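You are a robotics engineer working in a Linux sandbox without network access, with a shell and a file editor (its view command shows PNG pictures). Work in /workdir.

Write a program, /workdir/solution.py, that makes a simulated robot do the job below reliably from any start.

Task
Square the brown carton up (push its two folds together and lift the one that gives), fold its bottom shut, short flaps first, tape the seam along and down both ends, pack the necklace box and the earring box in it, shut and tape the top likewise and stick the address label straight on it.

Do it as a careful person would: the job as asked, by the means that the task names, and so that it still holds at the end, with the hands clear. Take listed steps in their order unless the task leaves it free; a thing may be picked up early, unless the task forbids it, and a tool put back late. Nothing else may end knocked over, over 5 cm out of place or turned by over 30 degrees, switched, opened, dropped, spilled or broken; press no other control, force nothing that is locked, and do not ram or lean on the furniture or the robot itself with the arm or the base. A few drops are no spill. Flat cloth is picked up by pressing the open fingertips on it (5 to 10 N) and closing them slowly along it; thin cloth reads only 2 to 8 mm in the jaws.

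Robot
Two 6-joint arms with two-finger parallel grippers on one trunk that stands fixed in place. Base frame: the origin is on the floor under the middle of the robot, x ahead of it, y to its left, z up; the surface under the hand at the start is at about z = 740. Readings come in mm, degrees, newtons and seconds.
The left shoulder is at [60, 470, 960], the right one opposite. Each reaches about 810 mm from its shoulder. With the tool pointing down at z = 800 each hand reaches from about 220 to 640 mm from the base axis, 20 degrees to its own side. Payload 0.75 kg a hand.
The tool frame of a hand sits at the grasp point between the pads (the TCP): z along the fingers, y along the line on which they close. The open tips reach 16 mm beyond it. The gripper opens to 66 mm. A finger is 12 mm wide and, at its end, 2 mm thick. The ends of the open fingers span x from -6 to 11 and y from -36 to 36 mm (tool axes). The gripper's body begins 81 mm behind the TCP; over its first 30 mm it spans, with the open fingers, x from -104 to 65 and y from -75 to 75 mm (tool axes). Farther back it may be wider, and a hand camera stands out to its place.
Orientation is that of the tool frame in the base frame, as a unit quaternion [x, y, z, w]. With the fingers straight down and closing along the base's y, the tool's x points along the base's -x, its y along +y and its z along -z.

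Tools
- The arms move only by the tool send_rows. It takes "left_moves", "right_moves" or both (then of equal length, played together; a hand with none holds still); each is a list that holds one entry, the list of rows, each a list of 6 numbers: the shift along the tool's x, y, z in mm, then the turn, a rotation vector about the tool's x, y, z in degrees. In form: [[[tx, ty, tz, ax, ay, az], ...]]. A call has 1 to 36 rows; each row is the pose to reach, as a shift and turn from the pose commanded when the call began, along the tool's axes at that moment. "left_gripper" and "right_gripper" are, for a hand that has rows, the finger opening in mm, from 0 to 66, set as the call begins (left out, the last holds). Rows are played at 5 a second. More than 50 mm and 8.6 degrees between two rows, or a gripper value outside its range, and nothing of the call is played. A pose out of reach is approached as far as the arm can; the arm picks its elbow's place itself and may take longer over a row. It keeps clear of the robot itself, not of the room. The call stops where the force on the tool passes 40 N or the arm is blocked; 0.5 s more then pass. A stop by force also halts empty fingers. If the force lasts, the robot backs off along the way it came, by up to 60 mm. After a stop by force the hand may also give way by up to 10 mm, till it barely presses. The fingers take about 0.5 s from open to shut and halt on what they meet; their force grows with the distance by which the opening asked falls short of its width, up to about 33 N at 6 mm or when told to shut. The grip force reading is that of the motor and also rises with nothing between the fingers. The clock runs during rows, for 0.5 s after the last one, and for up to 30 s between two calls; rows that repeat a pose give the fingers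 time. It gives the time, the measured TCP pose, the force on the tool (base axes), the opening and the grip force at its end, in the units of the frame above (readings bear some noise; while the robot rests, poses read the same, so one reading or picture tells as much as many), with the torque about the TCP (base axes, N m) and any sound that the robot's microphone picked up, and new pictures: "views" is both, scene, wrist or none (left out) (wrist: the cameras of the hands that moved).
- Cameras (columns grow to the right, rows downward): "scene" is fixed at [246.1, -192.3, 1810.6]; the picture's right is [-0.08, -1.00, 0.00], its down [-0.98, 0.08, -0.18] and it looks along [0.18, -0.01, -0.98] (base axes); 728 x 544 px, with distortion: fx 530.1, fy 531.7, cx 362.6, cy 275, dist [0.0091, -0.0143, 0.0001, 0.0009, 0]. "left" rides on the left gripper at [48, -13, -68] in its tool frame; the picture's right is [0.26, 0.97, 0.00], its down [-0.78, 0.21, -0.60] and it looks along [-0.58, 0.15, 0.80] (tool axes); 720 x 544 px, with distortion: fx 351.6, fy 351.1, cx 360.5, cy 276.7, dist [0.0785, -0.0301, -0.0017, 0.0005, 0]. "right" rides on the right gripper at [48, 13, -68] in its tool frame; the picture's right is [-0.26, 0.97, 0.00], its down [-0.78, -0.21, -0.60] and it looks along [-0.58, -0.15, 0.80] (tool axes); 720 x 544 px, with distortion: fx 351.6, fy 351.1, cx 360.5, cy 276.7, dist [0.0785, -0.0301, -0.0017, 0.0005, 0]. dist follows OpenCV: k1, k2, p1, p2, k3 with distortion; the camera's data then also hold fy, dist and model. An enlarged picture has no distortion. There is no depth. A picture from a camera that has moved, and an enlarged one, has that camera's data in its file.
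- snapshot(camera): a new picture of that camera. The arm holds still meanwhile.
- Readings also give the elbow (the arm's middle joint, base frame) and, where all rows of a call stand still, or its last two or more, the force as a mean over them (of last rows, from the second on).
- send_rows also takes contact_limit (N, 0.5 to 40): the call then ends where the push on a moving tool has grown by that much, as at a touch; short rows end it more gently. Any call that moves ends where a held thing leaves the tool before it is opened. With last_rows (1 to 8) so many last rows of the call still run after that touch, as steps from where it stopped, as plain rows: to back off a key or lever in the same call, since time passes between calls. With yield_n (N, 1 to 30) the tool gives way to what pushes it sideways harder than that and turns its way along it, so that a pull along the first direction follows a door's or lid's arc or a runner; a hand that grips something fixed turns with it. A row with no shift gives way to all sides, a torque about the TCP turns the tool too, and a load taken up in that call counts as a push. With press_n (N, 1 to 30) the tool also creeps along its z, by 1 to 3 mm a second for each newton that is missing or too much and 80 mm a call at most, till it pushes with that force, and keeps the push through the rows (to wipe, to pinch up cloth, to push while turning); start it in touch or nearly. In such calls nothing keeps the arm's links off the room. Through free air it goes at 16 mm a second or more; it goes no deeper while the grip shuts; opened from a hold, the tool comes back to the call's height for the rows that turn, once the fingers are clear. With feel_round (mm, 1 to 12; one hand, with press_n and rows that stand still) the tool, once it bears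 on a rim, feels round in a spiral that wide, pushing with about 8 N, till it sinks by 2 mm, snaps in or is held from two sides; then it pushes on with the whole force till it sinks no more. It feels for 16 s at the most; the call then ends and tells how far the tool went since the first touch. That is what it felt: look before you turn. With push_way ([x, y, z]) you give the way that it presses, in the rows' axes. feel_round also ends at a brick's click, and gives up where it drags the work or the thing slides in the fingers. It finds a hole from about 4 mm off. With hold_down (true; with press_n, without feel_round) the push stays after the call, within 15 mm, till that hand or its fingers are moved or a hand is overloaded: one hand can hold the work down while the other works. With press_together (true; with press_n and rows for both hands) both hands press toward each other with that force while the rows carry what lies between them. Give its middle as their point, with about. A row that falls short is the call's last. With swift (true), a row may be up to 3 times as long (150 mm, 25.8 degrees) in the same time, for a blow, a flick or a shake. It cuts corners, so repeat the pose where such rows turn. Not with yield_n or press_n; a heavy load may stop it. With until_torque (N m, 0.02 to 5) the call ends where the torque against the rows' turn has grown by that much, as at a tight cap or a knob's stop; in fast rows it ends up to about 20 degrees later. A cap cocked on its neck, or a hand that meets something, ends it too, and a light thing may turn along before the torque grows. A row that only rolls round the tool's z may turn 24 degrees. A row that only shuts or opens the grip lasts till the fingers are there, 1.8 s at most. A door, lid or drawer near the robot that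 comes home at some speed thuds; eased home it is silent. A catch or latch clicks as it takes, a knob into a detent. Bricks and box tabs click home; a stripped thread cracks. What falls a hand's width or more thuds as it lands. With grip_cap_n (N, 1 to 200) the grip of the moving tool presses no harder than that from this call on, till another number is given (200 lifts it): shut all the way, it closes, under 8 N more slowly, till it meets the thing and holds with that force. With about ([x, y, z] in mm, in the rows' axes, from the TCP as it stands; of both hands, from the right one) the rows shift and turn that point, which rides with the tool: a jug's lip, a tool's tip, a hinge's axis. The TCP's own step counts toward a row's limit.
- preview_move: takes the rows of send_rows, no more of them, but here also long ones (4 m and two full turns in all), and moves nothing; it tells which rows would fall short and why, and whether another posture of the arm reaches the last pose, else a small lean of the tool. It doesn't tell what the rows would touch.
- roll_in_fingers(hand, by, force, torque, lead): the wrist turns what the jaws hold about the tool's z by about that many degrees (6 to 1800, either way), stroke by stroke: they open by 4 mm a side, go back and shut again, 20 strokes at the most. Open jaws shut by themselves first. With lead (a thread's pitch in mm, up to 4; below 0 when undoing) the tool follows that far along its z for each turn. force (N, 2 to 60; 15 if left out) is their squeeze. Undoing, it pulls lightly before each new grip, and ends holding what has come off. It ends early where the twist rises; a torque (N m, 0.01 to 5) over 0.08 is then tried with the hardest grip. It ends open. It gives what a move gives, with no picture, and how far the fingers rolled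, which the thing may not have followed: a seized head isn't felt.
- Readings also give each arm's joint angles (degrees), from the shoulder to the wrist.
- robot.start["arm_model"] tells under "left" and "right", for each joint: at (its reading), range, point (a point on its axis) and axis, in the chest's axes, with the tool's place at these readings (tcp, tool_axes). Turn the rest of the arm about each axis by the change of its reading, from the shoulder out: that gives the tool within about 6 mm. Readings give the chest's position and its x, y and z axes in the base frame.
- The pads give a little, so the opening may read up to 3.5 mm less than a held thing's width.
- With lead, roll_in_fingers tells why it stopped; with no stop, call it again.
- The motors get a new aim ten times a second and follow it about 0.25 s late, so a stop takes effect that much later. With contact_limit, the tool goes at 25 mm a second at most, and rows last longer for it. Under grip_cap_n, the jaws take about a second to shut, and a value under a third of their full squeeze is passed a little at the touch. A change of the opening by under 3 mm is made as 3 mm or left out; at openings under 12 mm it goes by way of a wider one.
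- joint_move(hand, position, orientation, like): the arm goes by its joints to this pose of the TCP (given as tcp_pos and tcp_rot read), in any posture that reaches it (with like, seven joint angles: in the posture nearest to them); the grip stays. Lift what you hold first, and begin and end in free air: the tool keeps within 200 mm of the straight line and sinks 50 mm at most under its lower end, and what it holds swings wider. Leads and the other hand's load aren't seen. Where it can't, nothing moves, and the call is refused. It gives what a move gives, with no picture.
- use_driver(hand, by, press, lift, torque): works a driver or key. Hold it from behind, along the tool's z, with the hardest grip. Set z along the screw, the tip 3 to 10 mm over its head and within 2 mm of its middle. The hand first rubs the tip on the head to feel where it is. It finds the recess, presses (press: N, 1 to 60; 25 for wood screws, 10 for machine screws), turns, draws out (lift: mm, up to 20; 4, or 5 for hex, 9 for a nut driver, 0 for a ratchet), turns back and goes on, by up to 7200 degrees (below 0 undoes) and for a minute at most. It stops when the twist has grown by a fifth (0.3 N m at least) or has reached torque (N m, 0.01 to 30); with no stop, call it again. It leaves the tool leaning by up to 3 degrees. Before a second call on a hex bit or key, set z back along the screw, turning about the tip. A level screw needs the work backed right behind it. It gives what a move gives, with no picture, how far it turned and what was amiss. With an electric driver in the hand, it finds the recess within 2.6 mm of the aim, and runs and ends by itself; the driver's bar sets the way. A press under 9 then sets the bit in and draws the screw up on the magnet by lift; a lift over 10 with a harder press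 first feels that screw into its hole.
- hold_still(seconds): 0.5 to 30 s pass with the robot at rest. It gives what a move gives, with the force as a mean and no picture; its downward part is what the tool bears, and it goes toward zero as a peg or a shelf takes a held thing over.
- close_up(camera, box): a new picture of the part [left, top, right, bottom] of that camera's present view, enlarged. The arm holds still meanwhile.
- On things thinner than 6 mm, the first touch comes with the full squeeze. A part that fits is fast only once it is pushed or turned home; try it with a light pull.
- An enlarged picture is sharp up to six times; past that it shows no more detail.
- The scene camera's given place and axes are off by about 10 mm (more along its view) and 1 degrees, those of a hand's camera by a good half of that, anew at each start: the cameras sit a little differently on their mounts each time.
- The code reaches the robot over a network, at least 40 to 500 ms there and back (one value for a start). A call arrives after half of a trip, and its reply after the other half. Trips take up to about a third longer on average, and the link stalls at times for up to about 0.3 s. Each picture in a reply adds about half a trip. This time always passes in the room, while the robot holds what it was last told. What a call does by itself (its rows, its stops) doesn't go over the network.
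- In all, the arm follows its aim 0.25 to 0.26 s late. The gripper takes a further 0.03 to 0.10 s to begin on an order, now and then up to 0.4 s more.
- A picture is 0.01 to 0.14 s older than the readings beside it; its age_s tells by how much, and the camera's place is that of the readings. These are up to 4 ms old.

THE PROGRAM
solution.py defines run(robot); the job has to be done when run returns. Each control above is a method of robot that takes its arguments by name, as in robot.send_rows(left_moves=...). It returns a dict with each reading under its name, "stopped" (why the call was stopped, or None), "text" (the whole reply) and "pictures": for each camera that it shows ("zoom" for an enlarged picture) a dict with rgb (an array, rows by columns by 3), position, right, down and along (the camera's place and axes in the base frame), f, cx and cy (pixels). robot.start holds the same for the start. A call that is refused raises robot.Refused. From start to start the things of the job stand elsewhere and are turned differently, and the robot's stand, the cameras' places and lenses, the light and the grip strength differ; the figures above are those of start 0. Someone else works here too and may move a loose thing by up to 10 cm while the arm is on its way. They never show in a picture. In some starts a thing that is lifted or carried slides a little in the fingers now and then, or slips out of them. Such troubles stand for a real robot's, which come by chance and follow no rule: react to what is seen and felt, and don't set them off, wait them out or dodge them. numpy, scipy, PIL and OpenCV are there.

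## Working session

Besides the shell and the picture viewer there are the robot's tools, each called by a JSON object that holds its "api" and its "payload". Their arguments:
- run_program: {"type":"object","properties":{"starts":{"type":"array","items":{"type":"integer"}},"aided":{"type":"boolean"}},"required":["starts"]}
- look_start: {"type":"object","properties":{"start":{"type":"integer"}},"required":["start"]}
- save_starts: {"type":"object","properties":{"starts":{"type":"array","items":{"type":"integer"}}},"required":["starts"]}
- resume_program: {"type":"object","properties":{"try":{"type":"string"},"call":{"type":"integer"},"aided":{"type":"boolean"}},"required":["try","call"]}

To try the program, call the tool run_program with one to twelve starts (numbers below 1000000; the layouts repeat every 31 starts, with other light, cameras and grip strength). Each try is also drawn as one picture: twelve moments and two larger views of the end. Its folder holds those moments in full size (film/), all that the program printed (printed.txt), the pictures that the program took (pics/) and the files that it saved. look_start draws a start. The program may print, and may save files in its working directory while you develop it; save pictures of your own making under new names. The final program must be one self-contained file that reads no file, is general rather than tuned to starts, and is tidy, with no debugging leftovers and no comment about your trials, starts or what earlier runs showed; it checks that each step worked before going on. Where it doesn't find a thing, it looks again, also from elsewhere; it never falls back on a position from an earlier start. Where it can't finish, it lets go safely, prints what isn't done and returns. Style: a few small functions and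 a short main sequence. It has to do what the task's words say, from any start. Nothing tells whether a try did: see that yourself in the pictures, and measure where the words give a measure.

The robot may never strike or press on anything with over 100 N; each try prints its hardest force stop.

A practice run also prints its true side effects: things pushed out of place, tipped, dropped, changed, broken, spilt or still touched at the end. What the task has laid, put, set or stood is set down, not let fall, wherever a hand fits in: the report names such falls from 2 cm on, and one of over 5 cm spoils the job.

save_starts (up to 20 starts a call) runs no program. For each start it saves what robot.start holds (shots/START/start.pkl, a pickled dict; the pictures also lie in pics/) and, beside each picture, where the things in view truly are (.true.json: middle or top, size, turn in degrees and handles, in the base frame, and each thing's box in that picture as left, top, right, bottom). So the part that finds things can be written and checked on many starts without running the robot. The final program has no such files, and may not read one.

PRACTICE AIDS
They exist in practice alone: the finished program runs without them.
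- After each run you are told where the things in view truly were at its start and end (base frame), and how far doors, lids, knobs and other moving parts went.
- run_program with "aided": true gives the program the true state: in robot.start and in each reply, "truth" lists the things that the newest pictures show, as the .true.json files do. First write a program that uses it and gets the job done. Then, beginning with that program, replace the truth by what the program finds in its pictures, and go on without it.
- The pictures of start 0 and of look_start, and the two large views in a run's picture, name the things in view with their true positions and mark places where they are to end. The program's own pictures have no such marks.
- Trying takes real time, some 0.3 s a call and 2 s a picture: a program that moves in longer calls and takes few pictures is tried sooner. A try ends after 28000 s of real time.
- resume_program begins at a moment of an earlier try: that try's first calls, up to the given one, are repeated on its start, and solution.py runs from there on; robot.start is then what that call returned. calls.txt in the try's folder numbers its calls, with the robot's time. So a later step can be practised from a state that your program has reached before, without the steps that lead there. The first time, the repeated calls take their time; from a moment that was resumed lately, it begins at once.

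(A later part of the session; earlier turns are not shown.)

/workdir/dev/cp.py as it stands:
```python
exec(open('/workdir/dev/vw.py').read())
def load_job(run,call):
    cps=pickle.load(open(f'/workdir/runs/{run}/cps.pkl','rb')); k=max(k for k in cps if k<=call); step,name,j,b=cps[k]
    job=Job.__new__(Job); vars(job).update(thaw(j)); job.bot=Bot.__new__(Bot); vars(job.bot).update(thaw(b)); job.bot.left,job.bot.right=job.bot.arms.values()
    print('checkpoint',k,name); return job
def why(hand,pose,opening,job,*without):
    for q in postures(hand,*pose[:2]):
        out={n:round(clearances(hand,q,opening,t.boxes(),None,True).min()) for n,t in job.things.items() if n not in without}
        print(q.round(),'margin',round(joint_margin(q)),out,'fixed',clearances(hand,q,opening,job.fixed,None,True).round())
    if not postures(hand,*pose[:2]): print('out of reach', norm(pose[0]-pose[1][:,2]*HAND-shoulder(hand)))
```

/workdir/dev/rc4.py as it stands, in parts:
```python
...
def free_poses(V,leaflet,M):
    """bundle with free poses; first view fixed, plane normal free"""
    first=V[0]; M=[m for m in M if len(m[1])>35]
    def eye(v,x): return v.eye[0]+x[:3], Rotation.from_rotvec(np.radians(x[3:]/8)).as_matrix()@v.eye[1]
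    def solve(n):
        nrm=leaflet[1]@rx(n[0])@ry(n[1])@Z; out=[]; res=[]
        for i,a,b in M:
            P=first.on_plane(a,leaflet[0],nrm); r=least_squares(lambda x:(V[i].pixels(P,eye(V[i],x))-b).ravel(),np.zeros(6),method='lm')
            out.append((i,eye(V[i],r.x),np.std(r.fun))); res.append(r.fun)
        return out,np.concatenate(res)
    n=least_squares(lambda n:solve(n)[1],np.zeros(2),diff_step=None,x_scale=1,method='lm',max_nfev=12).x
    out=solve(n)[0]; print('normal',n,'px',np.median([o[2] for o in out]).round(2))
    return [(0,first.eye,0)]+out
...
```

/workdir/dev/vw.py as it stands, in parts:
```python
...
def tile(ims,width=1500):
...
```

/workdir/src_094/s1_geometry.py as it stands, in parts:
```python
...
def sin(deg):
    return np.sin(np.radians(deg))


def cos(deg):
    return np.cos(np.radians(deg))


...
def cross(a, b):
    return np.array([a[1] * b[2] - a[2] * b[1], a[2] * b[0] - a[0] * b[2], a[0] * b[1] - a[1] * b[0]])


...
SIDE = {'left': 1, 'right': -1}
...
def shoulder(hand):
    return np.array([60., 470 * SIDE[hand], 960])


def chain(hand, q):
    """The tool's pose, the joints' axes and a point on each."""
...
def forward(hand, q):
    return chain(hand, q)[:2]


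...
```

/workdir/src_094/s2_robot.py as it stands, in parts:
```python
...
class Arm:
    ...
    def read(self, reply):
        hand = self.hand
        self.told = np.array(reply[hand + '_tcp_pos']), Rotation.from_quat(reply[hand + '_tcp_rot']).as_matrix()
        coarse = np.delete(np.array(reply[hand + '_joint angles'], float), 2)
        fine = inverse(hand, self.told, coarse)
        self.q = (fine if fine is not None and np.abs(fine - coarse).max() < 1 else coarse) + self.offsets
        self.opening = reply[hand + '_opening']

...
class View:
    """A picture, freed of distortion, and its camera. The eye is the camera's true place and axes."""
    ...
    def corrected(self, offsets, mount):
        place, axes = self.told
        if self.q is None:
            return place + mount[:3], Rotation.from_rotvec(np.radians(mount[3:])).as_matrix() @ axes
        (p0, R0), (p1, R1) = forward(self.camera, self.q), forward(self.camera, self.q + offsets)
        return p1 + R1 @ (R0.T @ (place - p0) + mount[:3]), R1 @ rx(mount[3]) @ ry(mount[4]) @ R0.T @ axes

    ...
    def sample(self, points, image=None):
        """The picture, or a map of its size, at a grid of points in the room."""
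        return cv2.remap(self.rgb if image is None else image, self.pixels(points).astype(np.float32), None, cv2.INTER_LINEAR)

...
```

```bash
cd /workdir; sed -i "s/n=least_squares(lambda n:solve(n)\[1\],np.zeros(2),diff_step=None,x_scale=1,method='lm',max_nfev=12).x/n=least_squares(lambda n:solve(n-1)[1],np.ones(2),diff_step=.03,max_nfev=6).x-1/" dev/rc4.py; python3 dev/rc4.py; cat > dev/rc5.py <<'E'
exec(open('/workdir/dev/cp.py').read())
np.set_printoptions(precision=2, suppress=True, linewidth=220)
def torque(hand,q):
    p, R, axes, points = chain(hand, q); _, _, elbow, wrist = points[:4]
    masses = ((.8, (points[0] + elbow) / 2, 2), (.3, elbow * .7 + wrist * .3, 3), (.4, elbow * .2 + wrist * .8, 4), (.15, wrist + R[:, 2] * 50, 5), (.55, p - R @ [10, 0, 105], 6))
    own = np.zeros(6)
    for mass, place, count in masses: own[:count] += mass * .00981 * (np.cross(place - points, -Z) * axes).sum(1)[:count]
    return own
RV=lambda v: Rotation.from_rotvec(np.radians(v)).as_matrix()
def fitarm(D,terms,show=False):
    h=D[0]['h']
    for d in D: d['t']=torque(h,d['q']); p0,R0=forward(h,d['q']); d['c']=R0.T@(d['told'][0]-p0),R0.T@d['told'][1]
    def model(d,x):
        q=d['q']+x[:6]; k=18
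        for name,f,n in terms:
            if f: q=q+f(d)*x[k:k+n]
            k+=n
        p,R=forward(h,q); c=p+R@(d['c'][0]+x[6:9]); C=R@RV([x[9],x[10],0])@d['c'][1]
        G=RV(x[14:17]); return shoulder(h)+x[11:14]+G@(c-shoulder(h))*(1+x[17]/100),G@C
    def res(x):
        out=[]
        for d in D:
            c,C=model(d,x); r=np.degrees(Rotation.from_matrix(d['eye'][1]@C.T).as_rotvec()); out.append(np.r_[d['eye'][0]-c,r*6])
        return np.array(out)
    n=18+sum(t[2] for t in terms); r=least_squares(lambda x:np.r_[res(x).ravel(),x*.02],np.zeros(n),method='lm'); e=res(r.x)
    return r.x,np.sqrt((e[:,:3]**2).mean()),np.sqrt((e[:,3:]**2).mean())/6,e
T={'flex':('flex',lambda d:d['t'],6),'gain':('gain',lambda d:d['q']/100,6),'sin':('sin',lambda d:sin(d['q']),6),'cos':('cos',lambda d:cos(d['q']),6),
   'sign':('sign',lambda d:np.tanh(d['t']/.1),6),'way':('way',lambda d:d['way'],6)}
if __name__=='__main__':
  for k in (19,12,14):
    P=pickle.load(open(f'/tmp/p_{k}.pkl','rb'))
    for h in SIDE:
        D=[d for d in P if d['h']==h]
        for a,b in zip([D[0]]+D,D): b['way']=np.sign(b['q']-a['q'])
        print(k,h,len(D))
        for names in ((),('flex',),('gain',),('sin','cos'),('sign',),('way',)):
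            x,a,b,e=fitarm(D,[T[n] for n in names]); print('   ',names,'%.2f mm %.3f deg'%(a,b),x[18:] if names else x)
E
time python3 dev/rc5.py
```

```text
normal [0.3 0.1] px 0.09
normal [0.1 0.3] px 0.13
normal [-0.  0.] px 0.08
19 left 33
    () 0.29 mm 0.053 deg [ -0.71  -0.13   0.11   2.98   0.61   0.27  -3.5    4.69   9.14  -0.26   0.41   3.87   3.36 -10.63  -0.61  -0.25   0.75   0.06]
    ('flex',) 0.30 mm 0.052 deg [ 0.    0.   -0.02  0.1   0.04 -0.18]
    ('gain',) 0.29 mm 0.049 deg [ 0.04  0.07  0.06 -0.04  0.04 -0.01]
    ('sin', 'cos') 0.29 mm 0.047 deg [-0.    0.03 -0.07 -0.06  0.03 -0.01 -0.02  0.01 -0.03  0.    0.01  0.  ]
    ('sign',) 0.29 mm 0.053 deg [ 0.   -0.05  0.06  0.01  0.01 -0.02]
    ('way',) 0.26 mm 0.047 deg [-0.02  0.    0.   -0.04 -0.02 -0.02]
19 right 34
    () 0.37 mm 0.076 deg [-0.25  0.45 -0.71  2.91 -2.33 -0.84 -3.38 -0.85 -2.38 -0.17 -0.08 -0.61 -2.39 -3.88 -0.29 -0.51 -0.25 -0.02]
    ('flex',) 0.37 mm 0.072 deg [ 0.    0.01 -0.05 -0.09  0.03  0.24]
    ('gain',) 0.37 mm 0.068 deg [ 0.01  0.13  0.01 -0.05 -0.03 -0.02]
    ('sin', 'cos') 0.35 mm 0.065 deg [-0.04  0.1  -0.13 -0.06 -0.02 -0.01 -0.09  0.31  0.01  0.05  0.03  0.01]
    ('sign',) 0.37 mm 0.075 deg [ 0.    0.21 -0.36 -0.03 -0.01  0.03]
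    ('way',) 0.36 mm 0.067 deg [-0.    0.   -0.02 -0.05 -0.02 -0.01]
12 left 32
    () 0.63 mm 0.063 deg [ -0.42   0.11  -0.07   3.75  -0.88  -0.69   2.38   1.49  -1.07   0.43  -0.36   0.87  10.79 -10.36  -0.95   0.42   0.38   0.15]
    ('flex',) 0.63 mm 0.064 deg [ 0.    0.01 -0.    0.02  0.01 -0.23]
    ('gain',) 0.62 mm 0.063 deg [ 0.09  0.11  0.02 -0.02  0.   -0.03]
    ('sin', 'cos') 0.62 mm 0.062 deg [-0.   -0.04 -0.09 -0.02 -0.02 -0.02 -0.01 -0.14  0.01  0.01  0.01  0.03]
    ('sign',) 0.63 mm 0.062 deg [ 0.    0.07 -0.03  0.03  0.02 -0.01]
    ('way',) 0.59 mm 0.068 deg [ 0.01  0.02 -0.   -0.01 -0.01 -0.01]
12 right 34
    () 0.41 mm 0.050 deg [-0.87  0.23  0.54  4.74  0.66 -2.32  1.98  4.7   1.99  0.11 -0.26  6.75  1.06 -1.93 -0.13 -0.08 -0.87 -0.04]
    ('flex',) 0.40 mm 0.047 deg [ 0.    0.01 -0.03  0.06 -0.05  0.07]
    ('gain',) 0.41 mm 0.046 deg [-0.04  0.07 -0.02 -0.    0.02 -0.  ]
    ('sin', 'cos') 0.41 mm 0.045 deg [-0.09 -0.01 -0.06 -0.01 -0.04 -0.01  0.01  0.11  0.09  0.   -0.03 -0.  ]
    ('sign',) 0.40 mm 0.051 deg [ 0.    0.12  0.27  0.01 -0.03 -0.01]
    ('way',) 0.41 mm 0.049 deg [-0.01 -0.   -0.01 -0.01 -0.01 -0.  ]
14 left 33
    () 0.35 mm 0.088 deg [-0.45 -0.48  0.36  2.63  0.59 -1.13  6.72 -2.36 -4.78 -0.27 -0.24 -1.36  9.33  0.59 -0.1  -0.3   0.45  0.97]
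    ('flex',) 0.35 mm 0.082 deg [ 0.    0.01 -0.04  0.14 -0.02 -1.63]
    ('gain',) 0.34 mm 0.084 deg [ 0.14 -0.01 -0.09 -0.    0.03 -0.03]
    ('sin', 'cos') 0.34 mm 0.077 deg [-0.17 -0.03 -0.25 -0.05 -0.06 -0.06 -0.09  0.33  0.13  0.03 -0.08  0.04]
    ('sign',) 0.35 mm 0.081 deg [ 0.   -0.17  0.18  0.06  0.   -0.13]
    ('way',) 0.34 mm 0.081 deg [ 0.01  0.02  0.   -0.01 -0.02 -0.05]
14 right 34
    () 0.31 mm 0.062 deg [ 0.17 -0.11 -0.57 -0.81  0.78 -0.08 -4.56  1.54 -3.08 -0.21  0.32 -2.4  -2.2  -0.07  0.04 -0.02  0.16  0.77]
    ('flex',) 0.30 mm 0.061 deg [ 0.    0.    0.04  0.02  0.04 -0.36]
    ('gain',) 0.30 mm 0.061 deg [-0.06 -0.08 -0.08 -0.02 -0.02 -0.01]
    ('sin', 'cos') 0.29 mm 0.061 deg [-0.09 -0.05 -0.03 -0.02 -0.02 -0.02 -0.07  0.05  0.06  0.   -0.01  0.01]
    ('sign',) 0.31 mm 0.061 deg [ 0.   -0.05 -0.29  0.01  0.02 -0.02]
    ('way',) 0.30 mm 0.061 deg [-0.01 -0.01  0.   -0.01 -0.01 -0.02]
real	0m23.240s
user	0m22.191s
sys	0m0.055s
```

```bash
cd /workdir; cat > /tmp/a.py <<'E'
exec(open('/workdir/dev/cp.py').read())
ims=[]
for k in (6,10,12,14,17,18,19,20,24,26,28,29):
    run=f'094_start{k}'; L=pickle.load(open(f'runs/{run}/views.pkl','rb'))
    fs=sorted(glob.glob(f'runs/{run}/pics/*.png'),key=lambda f:int(f.split('/')[-1].split('_')[0])); f=[f for f in fs if not f.split('/')[-1].startswith('000')][0]
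    v=View.__new__(View); vars(v).update(L[0]); j=json.load(open(f[:-4]+'.json')); v.rgb=cv2.undistort(np.ascontiguousarray(cv2.imread(f)[...,::-1]),v.K,np.array(j['dist']))
    job=load_job(run,100); a=job.bot.right; v.eye=v.corrected(a.offsets,a.mount); lf=job.leaflet
    g=np.dstack(np.meshgrid(np.arange(-280,280,1.5),np.arange(-190,190,1.5))); ims.append(v.sample(lf.centre+g@lf.R[:,:2].T)[...,::-1])
tile(ims,1520)
E
python3 /tmp/a.py >/dev/null
```

```text
(no output)
```

View /workdir/pics/a.png

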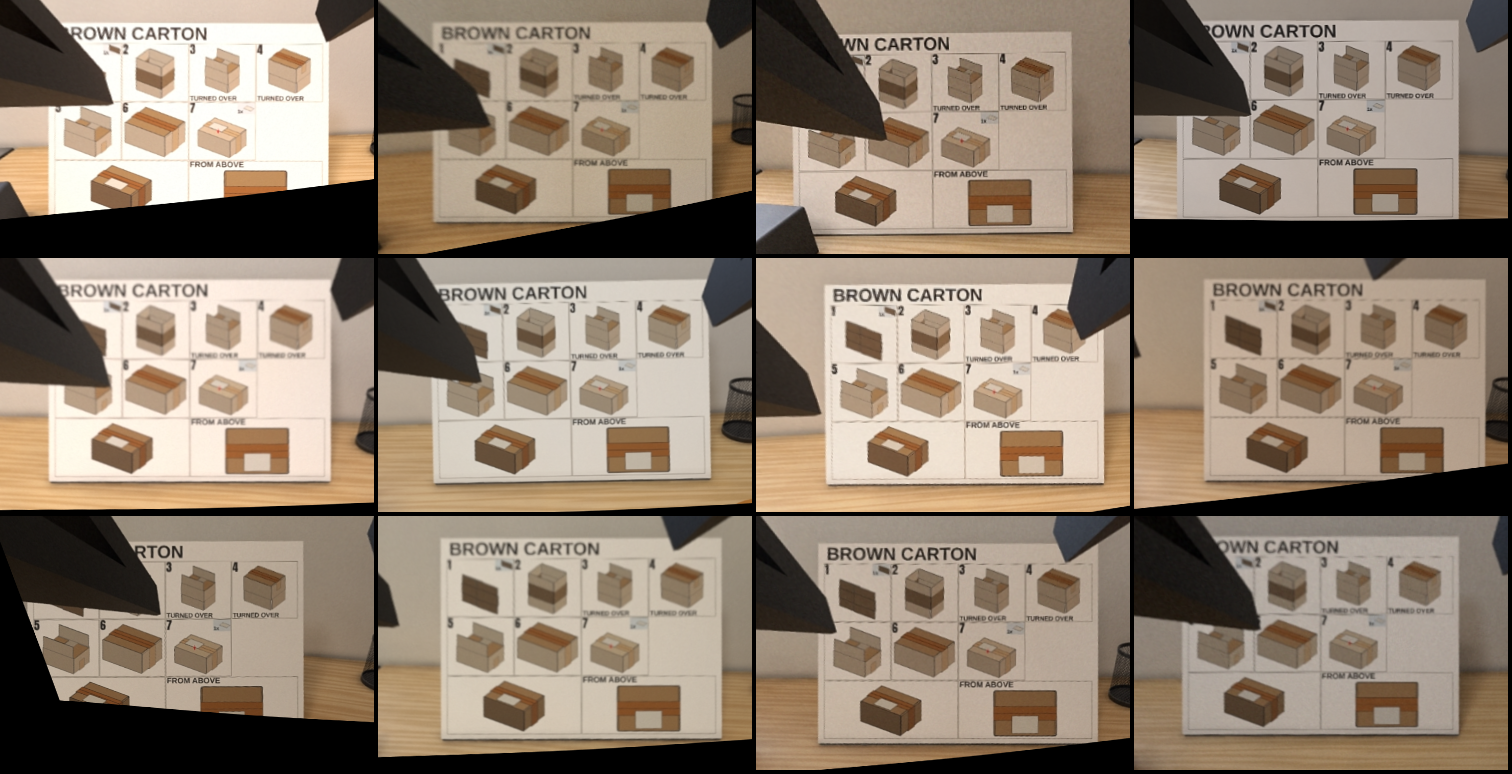

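```bash
cd /workdir && ls && wc -l src/*.py
```

```text
__pycache__
dev
lg
mk
mkr
mks
mont.py
out
pics
runs
shots
show
solution.py
src
src_089
src_090
src_091
src_092
src_093
src_094
start0
summ.py
    16 src/dv_b1.py
    20 src/dv_c1.py
    18 src/dv_c2.py
    23 src/dv_c3.py
    28 src/dv_hooks.py
   131 src/dv_run.py
    20 src/dv_survey.py
   204 src/s1_geometry.py
   214 src/s2_robot.py
   205 src/s3_room.py
   132 src/s4_calib.py
   210 src/s5_vision.py
   232 src/s6_things.py
   156 src/s7_senses.py
   542 src/s8_a_carton.py
   373 src/s8_b_tape.py
   163 src/s9_main.py
  2687 total
```

```bash
cd /workdir && cat src/s1*.py && cat src/s2*.py
```

```text
"""Square a flat carton, tape its bottom, pack two boxes, tape its top and label it.

Lengths are in mm, angles in degrees, forces in newtons. A pose is (position, rotation matrix) in the base frame.
"""
import copy
import itertools
from contextlib import suppress
from functools import partial, reduce

import cv2
import numpy as np
from scipy.optimize import least_squares
from scipy.spatial.transform import Rotation

X, Y, Z = np.eye(3)
TABLE = 740


class Trouble(Exception):
    """A step can't go on as planned."""


class NoWay(Trouble):
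    """An arm can't reach a pose, or not without touching something."""


class Dropped(Trouble):
    """What a hand held has left its fingers."""


class Lost(Trouble):
    """A thing isn't where or how it was expected."""


# ---------------------------------------------------------------- geometry

def sin(deg):
    return np.sin(np.radians(deg))


def cos(deg):
    return np.cos(np.radians(deg))


def wrap(deg, period=360):
    return (deg + period / 2) % period - period / 2


def lack(have, need):
    return max(0, need - have)


def norm(v):
    return np.linalg.norm(v)


def unit(v):
    return np.asarray(v, float) / norm(v)


def heading(v):
    return np.degrees(np.arctan2(v[1], v[0]))


def cross(a, b):
    return np.array([a[1] * b[2] - a[2] * b[1], a[2] * b[0] - a[0] * b[2], a[0] * b[1] - a[1] * b[0]])


def rx(deg):
    c, s = cos(deg), sin(deg)
    return np.array([[1, 0, 0], [0, c, -s], [0, s, c]])


def ry(deg):
    c, s = cos(deg), sin(deg)
    return np.array([[c, 0, s], [0, 1, 0], [-s, 0, c]])


def rz(deg):
    c, s = cos(deg), sin(deg)
    return np.array([[c, -s, 0], [s, c, 0], [0, 0, 1]])


def frame(z, y):
    """Axes with this z, and a y as near to the given one as can be."""
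    z = unit(z)
    y = unit(y - z * np.dot(y, z))
    return np.column_stack([cross(y, z), y, z])


def angle_between(A, B):
    return np.degrees(np.arccos(np.clip((np.sum(A * B) - 1) / 2, -1, 1)))


def turn_between(A, B):
    return Rotation.from_matrix(A.T @ B).as_rotvec()


def between(a, b, t):
    return a[0] + (b[0] - a[0]) * t, a[1] @ Rotation.from_rotvec(turn_between(a[1], b[1]) * t).as_matrix()


def shifted(pose, by):
    return pose[0] + by, *pose[1:]


def wrench(force, lever):
    return np.r_[force, cross(lever, force) / 1000]


DOWN = frame(-Z, Y)


def aimed(bearing, dip, roll=0):
    """A tool that points along the bearing and dips. Without roll it closes level and its motor is on top."""
    return rz(bearing) @ ry(dip - 90) @ DOWN @ rz(roll)


def tip_at(point, R, force=np.zeros(3), side=0):
    """Pose that puts the fingertips' end at the point, with the load of a force that acts on them there."""
    lever = R @ [4, side, 16]
    return point - lever, R, wrench(force, lever)


# ---------------------------------------------------------------- the arms' kinematics

SIDE = {'left': 1, 'right': -1}
UPPER_ARM, FOREARM, HAND = 305.9, 300.0, 199.8
LOWEST, HIGHEST = np.array([[-175., -104, 2, -175, -105, -175], [175, 70, 178, 175, 126, 175]])
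FLANGE = ry(90)


def other(hand):
    return 'left' if hand == 'right' else 'right'


def shoulder(hand):
    return np.array([60., 470 * SIDE[hand], 960])


def chain(hand, q):
    """The tool's pose, the joints' axes and a point on each."""
    s, base = SIDE[hand], shoulder(hand)
    turret = rz(-s * q[0])
    elbow = base + turret @ ry(q[1] - 78.75)[:, 0] * UPPER_ARM
    fore = turret @ ry(q[1] + q[2] - 90)
    wrist = elbow + fore[:, 0] * FOREARM
    fork = fore @ rx(-s * q[3])
    R = fork @ ry(q[4]) @ rx(-s * q[5]) @ FLANGE
    axes = np.array([-s * Z, turret[:, 1], turret[:, 1], -s * fore[:, 0], fork[:, 1], -s * R[:, 2]])
    return wrist + R[:, 2] * HAND, R, axes, np.array([base, base, elbow, wrist, wrist, wrist])


def forward(hand, q):
    return chain(hand, q)[:2]


def postures(hand, p, R):
    """The joint angles that reach a pose, with the wrist bent either way."""
    s = SIDE[hand]
    w = p - R[:, 2] * HAND - shoulder(hand)
    d = norm(w)
    if not 20 < d < UPPER_ARM + FOREARM - .5:
        return []
    bearing, rise = heading(w), np.degrees(np.arcsin(w[2] / d))
    upper = rise + np.degrees(np.arccos((UPPER_ARM ** 2 + d * d - FOREARM ** 2) / (2 * UPPER_ARM * d)))
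    fore = rise - np.degrees(np.arccos((FOREARM ** 2 + d * d - UPPER_ARM ** 2) / (2 * FOREARM * d)))
    M = (rz(bearing) @ ry(-fore)).T @ R @ FLANGE.T
    a, b, c = heading([-M[2, 0], M[1, 0]]), np.degrees(np.arccos(np.clip(M[0, 0], -1, 1))), heading([M[0, 2], M[0, 1]])
    arm = [-s * bearing, 78.75 - upper, 11.25 + upper - fore]
    return [np.array(arm + [wrap(-s * (a + k)), sign * b, wrap(-s * (c + k))]) for k, sign in ((0, 1), (180, -1))]


def inverse(hand, pose, near):
    return min(postures(hand, *pose[:2]), key=lambda q: np.abs(q - near).sum(), default=None)


def overstretch(hand, pose, need):
    """How much the elbow's bend lacks of the need. Near a straight elbow, forces read far too high."""
    return lack(min((q[2] for q in postures(hand, *pose[:2])), default=0), need)


def joint_margin(q):
    return -99 if q is None else min((q - LOWEST).min(), (HIGHEST - q).min(), q[2] - 12)


SAG = np.array([0, -.22, -.11, -.67, -.66, 0])
GIVE = np.array([.18, .18, .2, .75, .75, 2.3])
FRICTION, LOAD_FRICTION = np.array([[.17, .49, .12, .14, .17, .15], [0, .09, .09, 0, 0, 0]])


def joint_lag(hand, q, way, load):
    """How far the soft joints must be told beyond q, given the way they last moved and the load on the tool."""
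    p, R, axes, points = chain(hand, q)
    _, _, elbow, wrist = points[:4]
    masses = ((.8, (points[0] + elbow) / 2, 2), (.3, elbow * .7 + wrist * .3, 3), (.4, elbow * .2 + wrist * .8, 4),
              (.15, wrist + R[:, 2] * 50, 5), (.55, p - R @ [10, 0, 105], 6))
    own = np.zeros(6)
    for mass, place, count in masses:
        own[:count] += mass * .00981 * (np.cross(place - points, -Z) * axes).sum(1)[:count]
    extra = np.cross(axes, p - points) @ load[:3] / 1000 + axes @ load[3:]
    return SAG * own - GIVE * extra + way * (FRICTION + LOAD_FRICTION * np.abs(own + extra))


# ---------------------------------------------------------------- moving and looking

class Arm:
    """An arm in true poses: its readings and commands are corrected for joint offsets, sag and friction."""

    def __init__(self, hand):
        self.hand, self.command = hand, None
        self.offsets, self.mount, self.bias, self.way, self.load = np.zeros((5, 6))
        self.held, self.busy, self.felt = None, False, 0

    def read(self, reply):
        hand = self.hand
        self.told = np.array(reply[hand + '_tcp_pos']), Rotation.from_quat(reply[hand + '_tcp_rot']).as_matrix()
        coarse = np.delete(np.array(reply[hand + '_joint angles'], float), 2)
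        fine = inverse(hand, self.told, coarse)
        self.q = (fine if fine is not None and np.abs(fine - coarse).max() < 1 else coarse) + self.offsets
        self.opening = reply[hand + '_opening']

    @property
    def pose(self):
        return forward(self.hand, self.q)

    @property
    def aim(self):
        return forward(self.hand, self.goal)

    def cargo(self):
        """What it holds, as boxes in the tool's frame."""
        return self.held.boxes() if self.held else []

    def stand(self):
        """Stop pushing against the friction in shoulder and elbow, which reads as a force on the tool."""
        self.way[1:3] = 0

    def order(self, q, load=np.zeros(6)):
        """Make q the goal and give the pose to command for it."""
        self.way = np.clip(self.way + (q - self.goal) / .15, -1, 1)
        self.goal, self.load = q, load
        if self.held:
            load = load + wrench(-Z * self.held.weight, self.aim[1] @ self.held.at(*self.held.middle))
        return forward(self.hand, q - self.offsets + joint_lag(self.hand, q, self.way, load) + self.bias)


class Bot:
    """Both arms, the cameras and the microphone."""

    def __init__(self, robot):
        self.robot, self.sounds, self.scene_error, self.whole_views = robot, [], np.zeros(6), {}
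        self.arms = {hand: Arm(hand) for hand in SIDE}
        self.left, self.right = self.arms.values()
        for arm in self.arms.values():
            arm.read(robot.start)

    def call(self, control, **arguments):
        try:
            reply = getattr(self.robot, control)(**arguments)
        except self.robot.Refused as refusal:
            raise NoWay(f'{control} was refused: {refusal}') from None
        if 'left_tcp_pos' in reply:
            for arm in self.arms.values():
                arm.read(reply)
        self.sounds += (reply.get('heard') or '').replace(',', ' ').split()
        return reply

    def jump(self, hand, q=None):
        """Go to q by the joints, or stay. Afterwards the commanded pose is known."""
        arm = self.arms[hand]
        arm.goal, arm.bias = arm.q, np.zeros(6)
        q = arm.q if q is None else q
        p, R = arm.command = arm.order(q)
        try:
            self.call('joint_move', hand=hand, position=p.tolist(), like=np.insert(q - arm.offsets, 2, 0).tolist(),
                      orientation=Rotation.from_matrix(R).as_quat().tolist())
        except NoWay:
            arm.goal, arm.command = arm.q, arm.told

    def play(self, commands, grips=None, **options):
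        """Send commanded poses, a list for each hand that moves, in rows that the robot accepts."""
        rows = {hand: [self.arms[hand].command] for hand in commands}
        for step in zip(*commands.values()):
            pairs = [(row[-1], pose) for row, pose in zip(rows.values(), step)]
            parts = 1 + int(max(max(norm(a[0] - b[0]) / 48, angle_between(a[1], b[1]) / 8.2) for a, b in pairs))
            for row, (a, b) in zip(rows.values(), pairs):
                row += [between(a, b, (k + 1) / parts) for k in range(parts)]
        for first in range(1, max(map(len, rows.values()), default=0), 36):
            arguments = {hand + '_gripper': opening for hand, opening in (grips or {}).items()}
            for hand, row in rows.items():
                (p0, R0), poses = self.arms[hand].command, row[first:first + 36]
                arguments[hand + '_moves'] = [[[*R0.T @ (p - p0), *np.degrees(turn_between(R0, R))] for p, R in poses]]
            try:
                stop = self.call('send_rows', **arguments, **options)['stopped']
            except NoWay as refusal:
                stop = str(refusal)
            if stop:
                for hand in SIDE:
                    self.jump(hand)
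                raise (Dropped if 'left the tool' in stop else Trouble)(stop.split(';')[0])
            for hand, row in rows.items():
                self.arms[hand].command = row[first:first + 36][-1]

    def follow(self, paths, speed=20, turn=5):
        """Move straight through poses, at so many mm and degrees a row. A pose's third part is its expected load."""
        last = {hand: (*self.arms[hand].aim, self.arms[hand].load, self.arms[hand].goal) for hand in paths}
        steps = {hand: [] for hand in paths}
        for stage in zip(*paths.values()):
            pairs = [(last[hand], (*pose, np.zeros(6))[:3]) for hand, pose in zip(paths, stage)]
            parts = max(max(norm(a[0] - b[0]) / speed, angle_between(a[1], b[1]) / turn, norm(a[2] - b[2]) / 2)
                        for a, b in pairs)
            for hand, (a, b) in zip(paths, pairs):
                q = a[3]
                for t in np.linspace(0, 1, int(parts) + 2)[1:]:
                    q = inverse(hand, between(a, b, t), q)
                    if q is None or (q < LOWEST).any() or (q > HIGHEST).any():
                        raise NoWay(f'the {hand} hand does not reach {b[0].round()}')
                    steps[hand].append((q, a[2] + (b[2] - a[2]) * t))
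                last[hand] = (*b, q)
        self.play({hand: [self.arms[hand].order(*step) for step in way] for hand, way in steps.items()})

    def go(self, hand, *poses, **pace):
        self.follow({hand: poses}, **pace)

    def swing(self, goals, grips=None):
        """Move each hand's joints evenly to its goal."""
        rows = 1
        for hand, q in goals.items():
            poses = [forward(hand, step) for step in np.linspace(self.arms[hand].goal, q, 13)]
            rows = max(rows, *(12 * max(norm(a[0] - b[0]) / 34, angle_between(a[1], b[1]) / 6.5)
                               for a, b in zip(poses, poses[1:])))
        ways = {hand: [*np.linspace(self.arms[hand].goal, q, int(rows) + 2)[1:], q] for hand, q in goals.items()}
        self.play({hand: [self.arms[hand].order(q) for q in way] for hand, way in ways.items()}, grips)

    def grip(self, hand, opening, force=200):
        arm = self.arms[hand]
        self.play({hand: [arm.command] * 2}, {hand: opening}, **({'grip_cap_n': force} if opening < arm.opening else {}))

    def wait(self, seconds):
        self.call('hold_still', seconds=seconds)

    def settle(self, hand, within=1.2):
        """In free air, take out what the joints still lack of their goal."""
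        arm = self.arms[hand]
        for _ in range(3):
            miss = arm.goal - arm.q
            if norm(arm.aim[0] - arm.pose[0]) < within and np.abs(miss).max() < .6:
                return
            large = np.abs(miss) > .06
            arm.bias = arm.bias + np.where(large & (miss * arm.way > 0), miss * .9, 0)
            arm.way = np.where(large, np.sign(miss), arm.way)
            self.play({hand: [arm.order(arm.goal, arm.load)] * 2})

    def feel_table(self, hand, pose):
        """Lower a hand onto the table, which it ought to touch in the pose, and note by how much that is off."""
        arm, last = self.arms[hand], np.inf
        for height in range(8, -17, -4):
            self.go(hand, shifted(pose, Z * height), speed=4)
            arm.felt = arm.pose[0][2] - pose[0][2]
            if last - arm.felt < 1.5:
                return self.go(hand, shifted(pose, Z * (arm.felt + 8)), speed=6)
            last = arm.felt
        raise Trouble('the table is not felt')

    def view(self, camera='scene', box=None):
        if box is None:
            picture = self.call('snapshot', camera=camera)['pictures'][camera]
        else:
            picture = self.call('close_up', camera=camera, box=[int(v) for v in box])['pictures']['zoom']
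        arm = self.arms.get(camera)
        view = View(picture, camera, arm and arm.q - arm.offsets)
        view.eye = view.corrected(*((arm.offsets, arm.mount) if arm else (None, self.scene_error)))
        view.arms = {hand: (arm.q, arm.opening) for hand, arm in self.arms.items()}
        if box is None:
            self.whole_views[camera] = view
        return view


class View:
    """A picture, freed of distortion, and its camera. The eye is the camera's true place and axes."""

    def __init__(self, picture, camera, q):
        self.camera, self.q = camera, q
        self.K = np.array([[picture['f'], 0, picture['cx']], [0, picture.get('fy', picture['f']), picture['cy']], Z])
        self.rgb = cv2.undistort(picture['rgb'], self.K, np.array(picture.get('dist', np.zeros(5)), float))
        self.size = np.array(self.rgb.shape[1::-1])
        axes = Rotation.from_matrix(np.column_stack([picture[k] for k in ('right', 'down', 'along')])).as_matrix()
        self.eye = self.told = np.array(picture['position'], float), axes

    def corrected(self, offsets, mount):
        place, axes = self.told
        if self.q is None:
            return place + mount[:3], Rotation.from_rotvec(np.radians(mount[3:])).as_matrix() @ axes
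        (p0, R0), (p1, R1) = forward(self.camera, self.q), forward(self.camera, self.q + offsets)
        return p1 + R1 @ (R0.T @ (place - p0) + mount[:3]), R1 @ rx(mount[3]) @ ry(mount[4]) @ R0.T @ axes

    def pixels(self, points, eye=None):
        place, axes = eye or self.eye
        seen = (np.asarray(points, float) - place) @ axes @ self.K.T
        return np.clip(seen[..., :2] / np.maximum(seen[..., 2:], 1e-3), -1e4, 1e4)

    def rays(self, pixels, eye=None):
        return np.column_stack([pixels, np.ones(len(pixels))]) @ np.linalg.inv(self.K).T @ (eye or self.eye)[1].T

    def on_plane(self, pixels, point, normal=Z, eye=None):
        place, rays = (eye or self.eye)[0], self.rays(pixels, eye)
        return place + rays * ((point - place) @ normal / (rays @ normal))[:, None]

    def sample(self, points, image=None):
        """The picture, or a map of its size, at a grid of points in the room."""
        return cv2.remap(self.rgb if image is None else image, self.pixels(points).astype(np.float32), None, cv2.INTER_LINEAR)

    def box_round(self, points):
        uv = self.pixels(points)
        return np.r_[np.clip(uv.min(0), 0, self.size - 40), np.clip(uv.max(0), 40, self.size)]
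```

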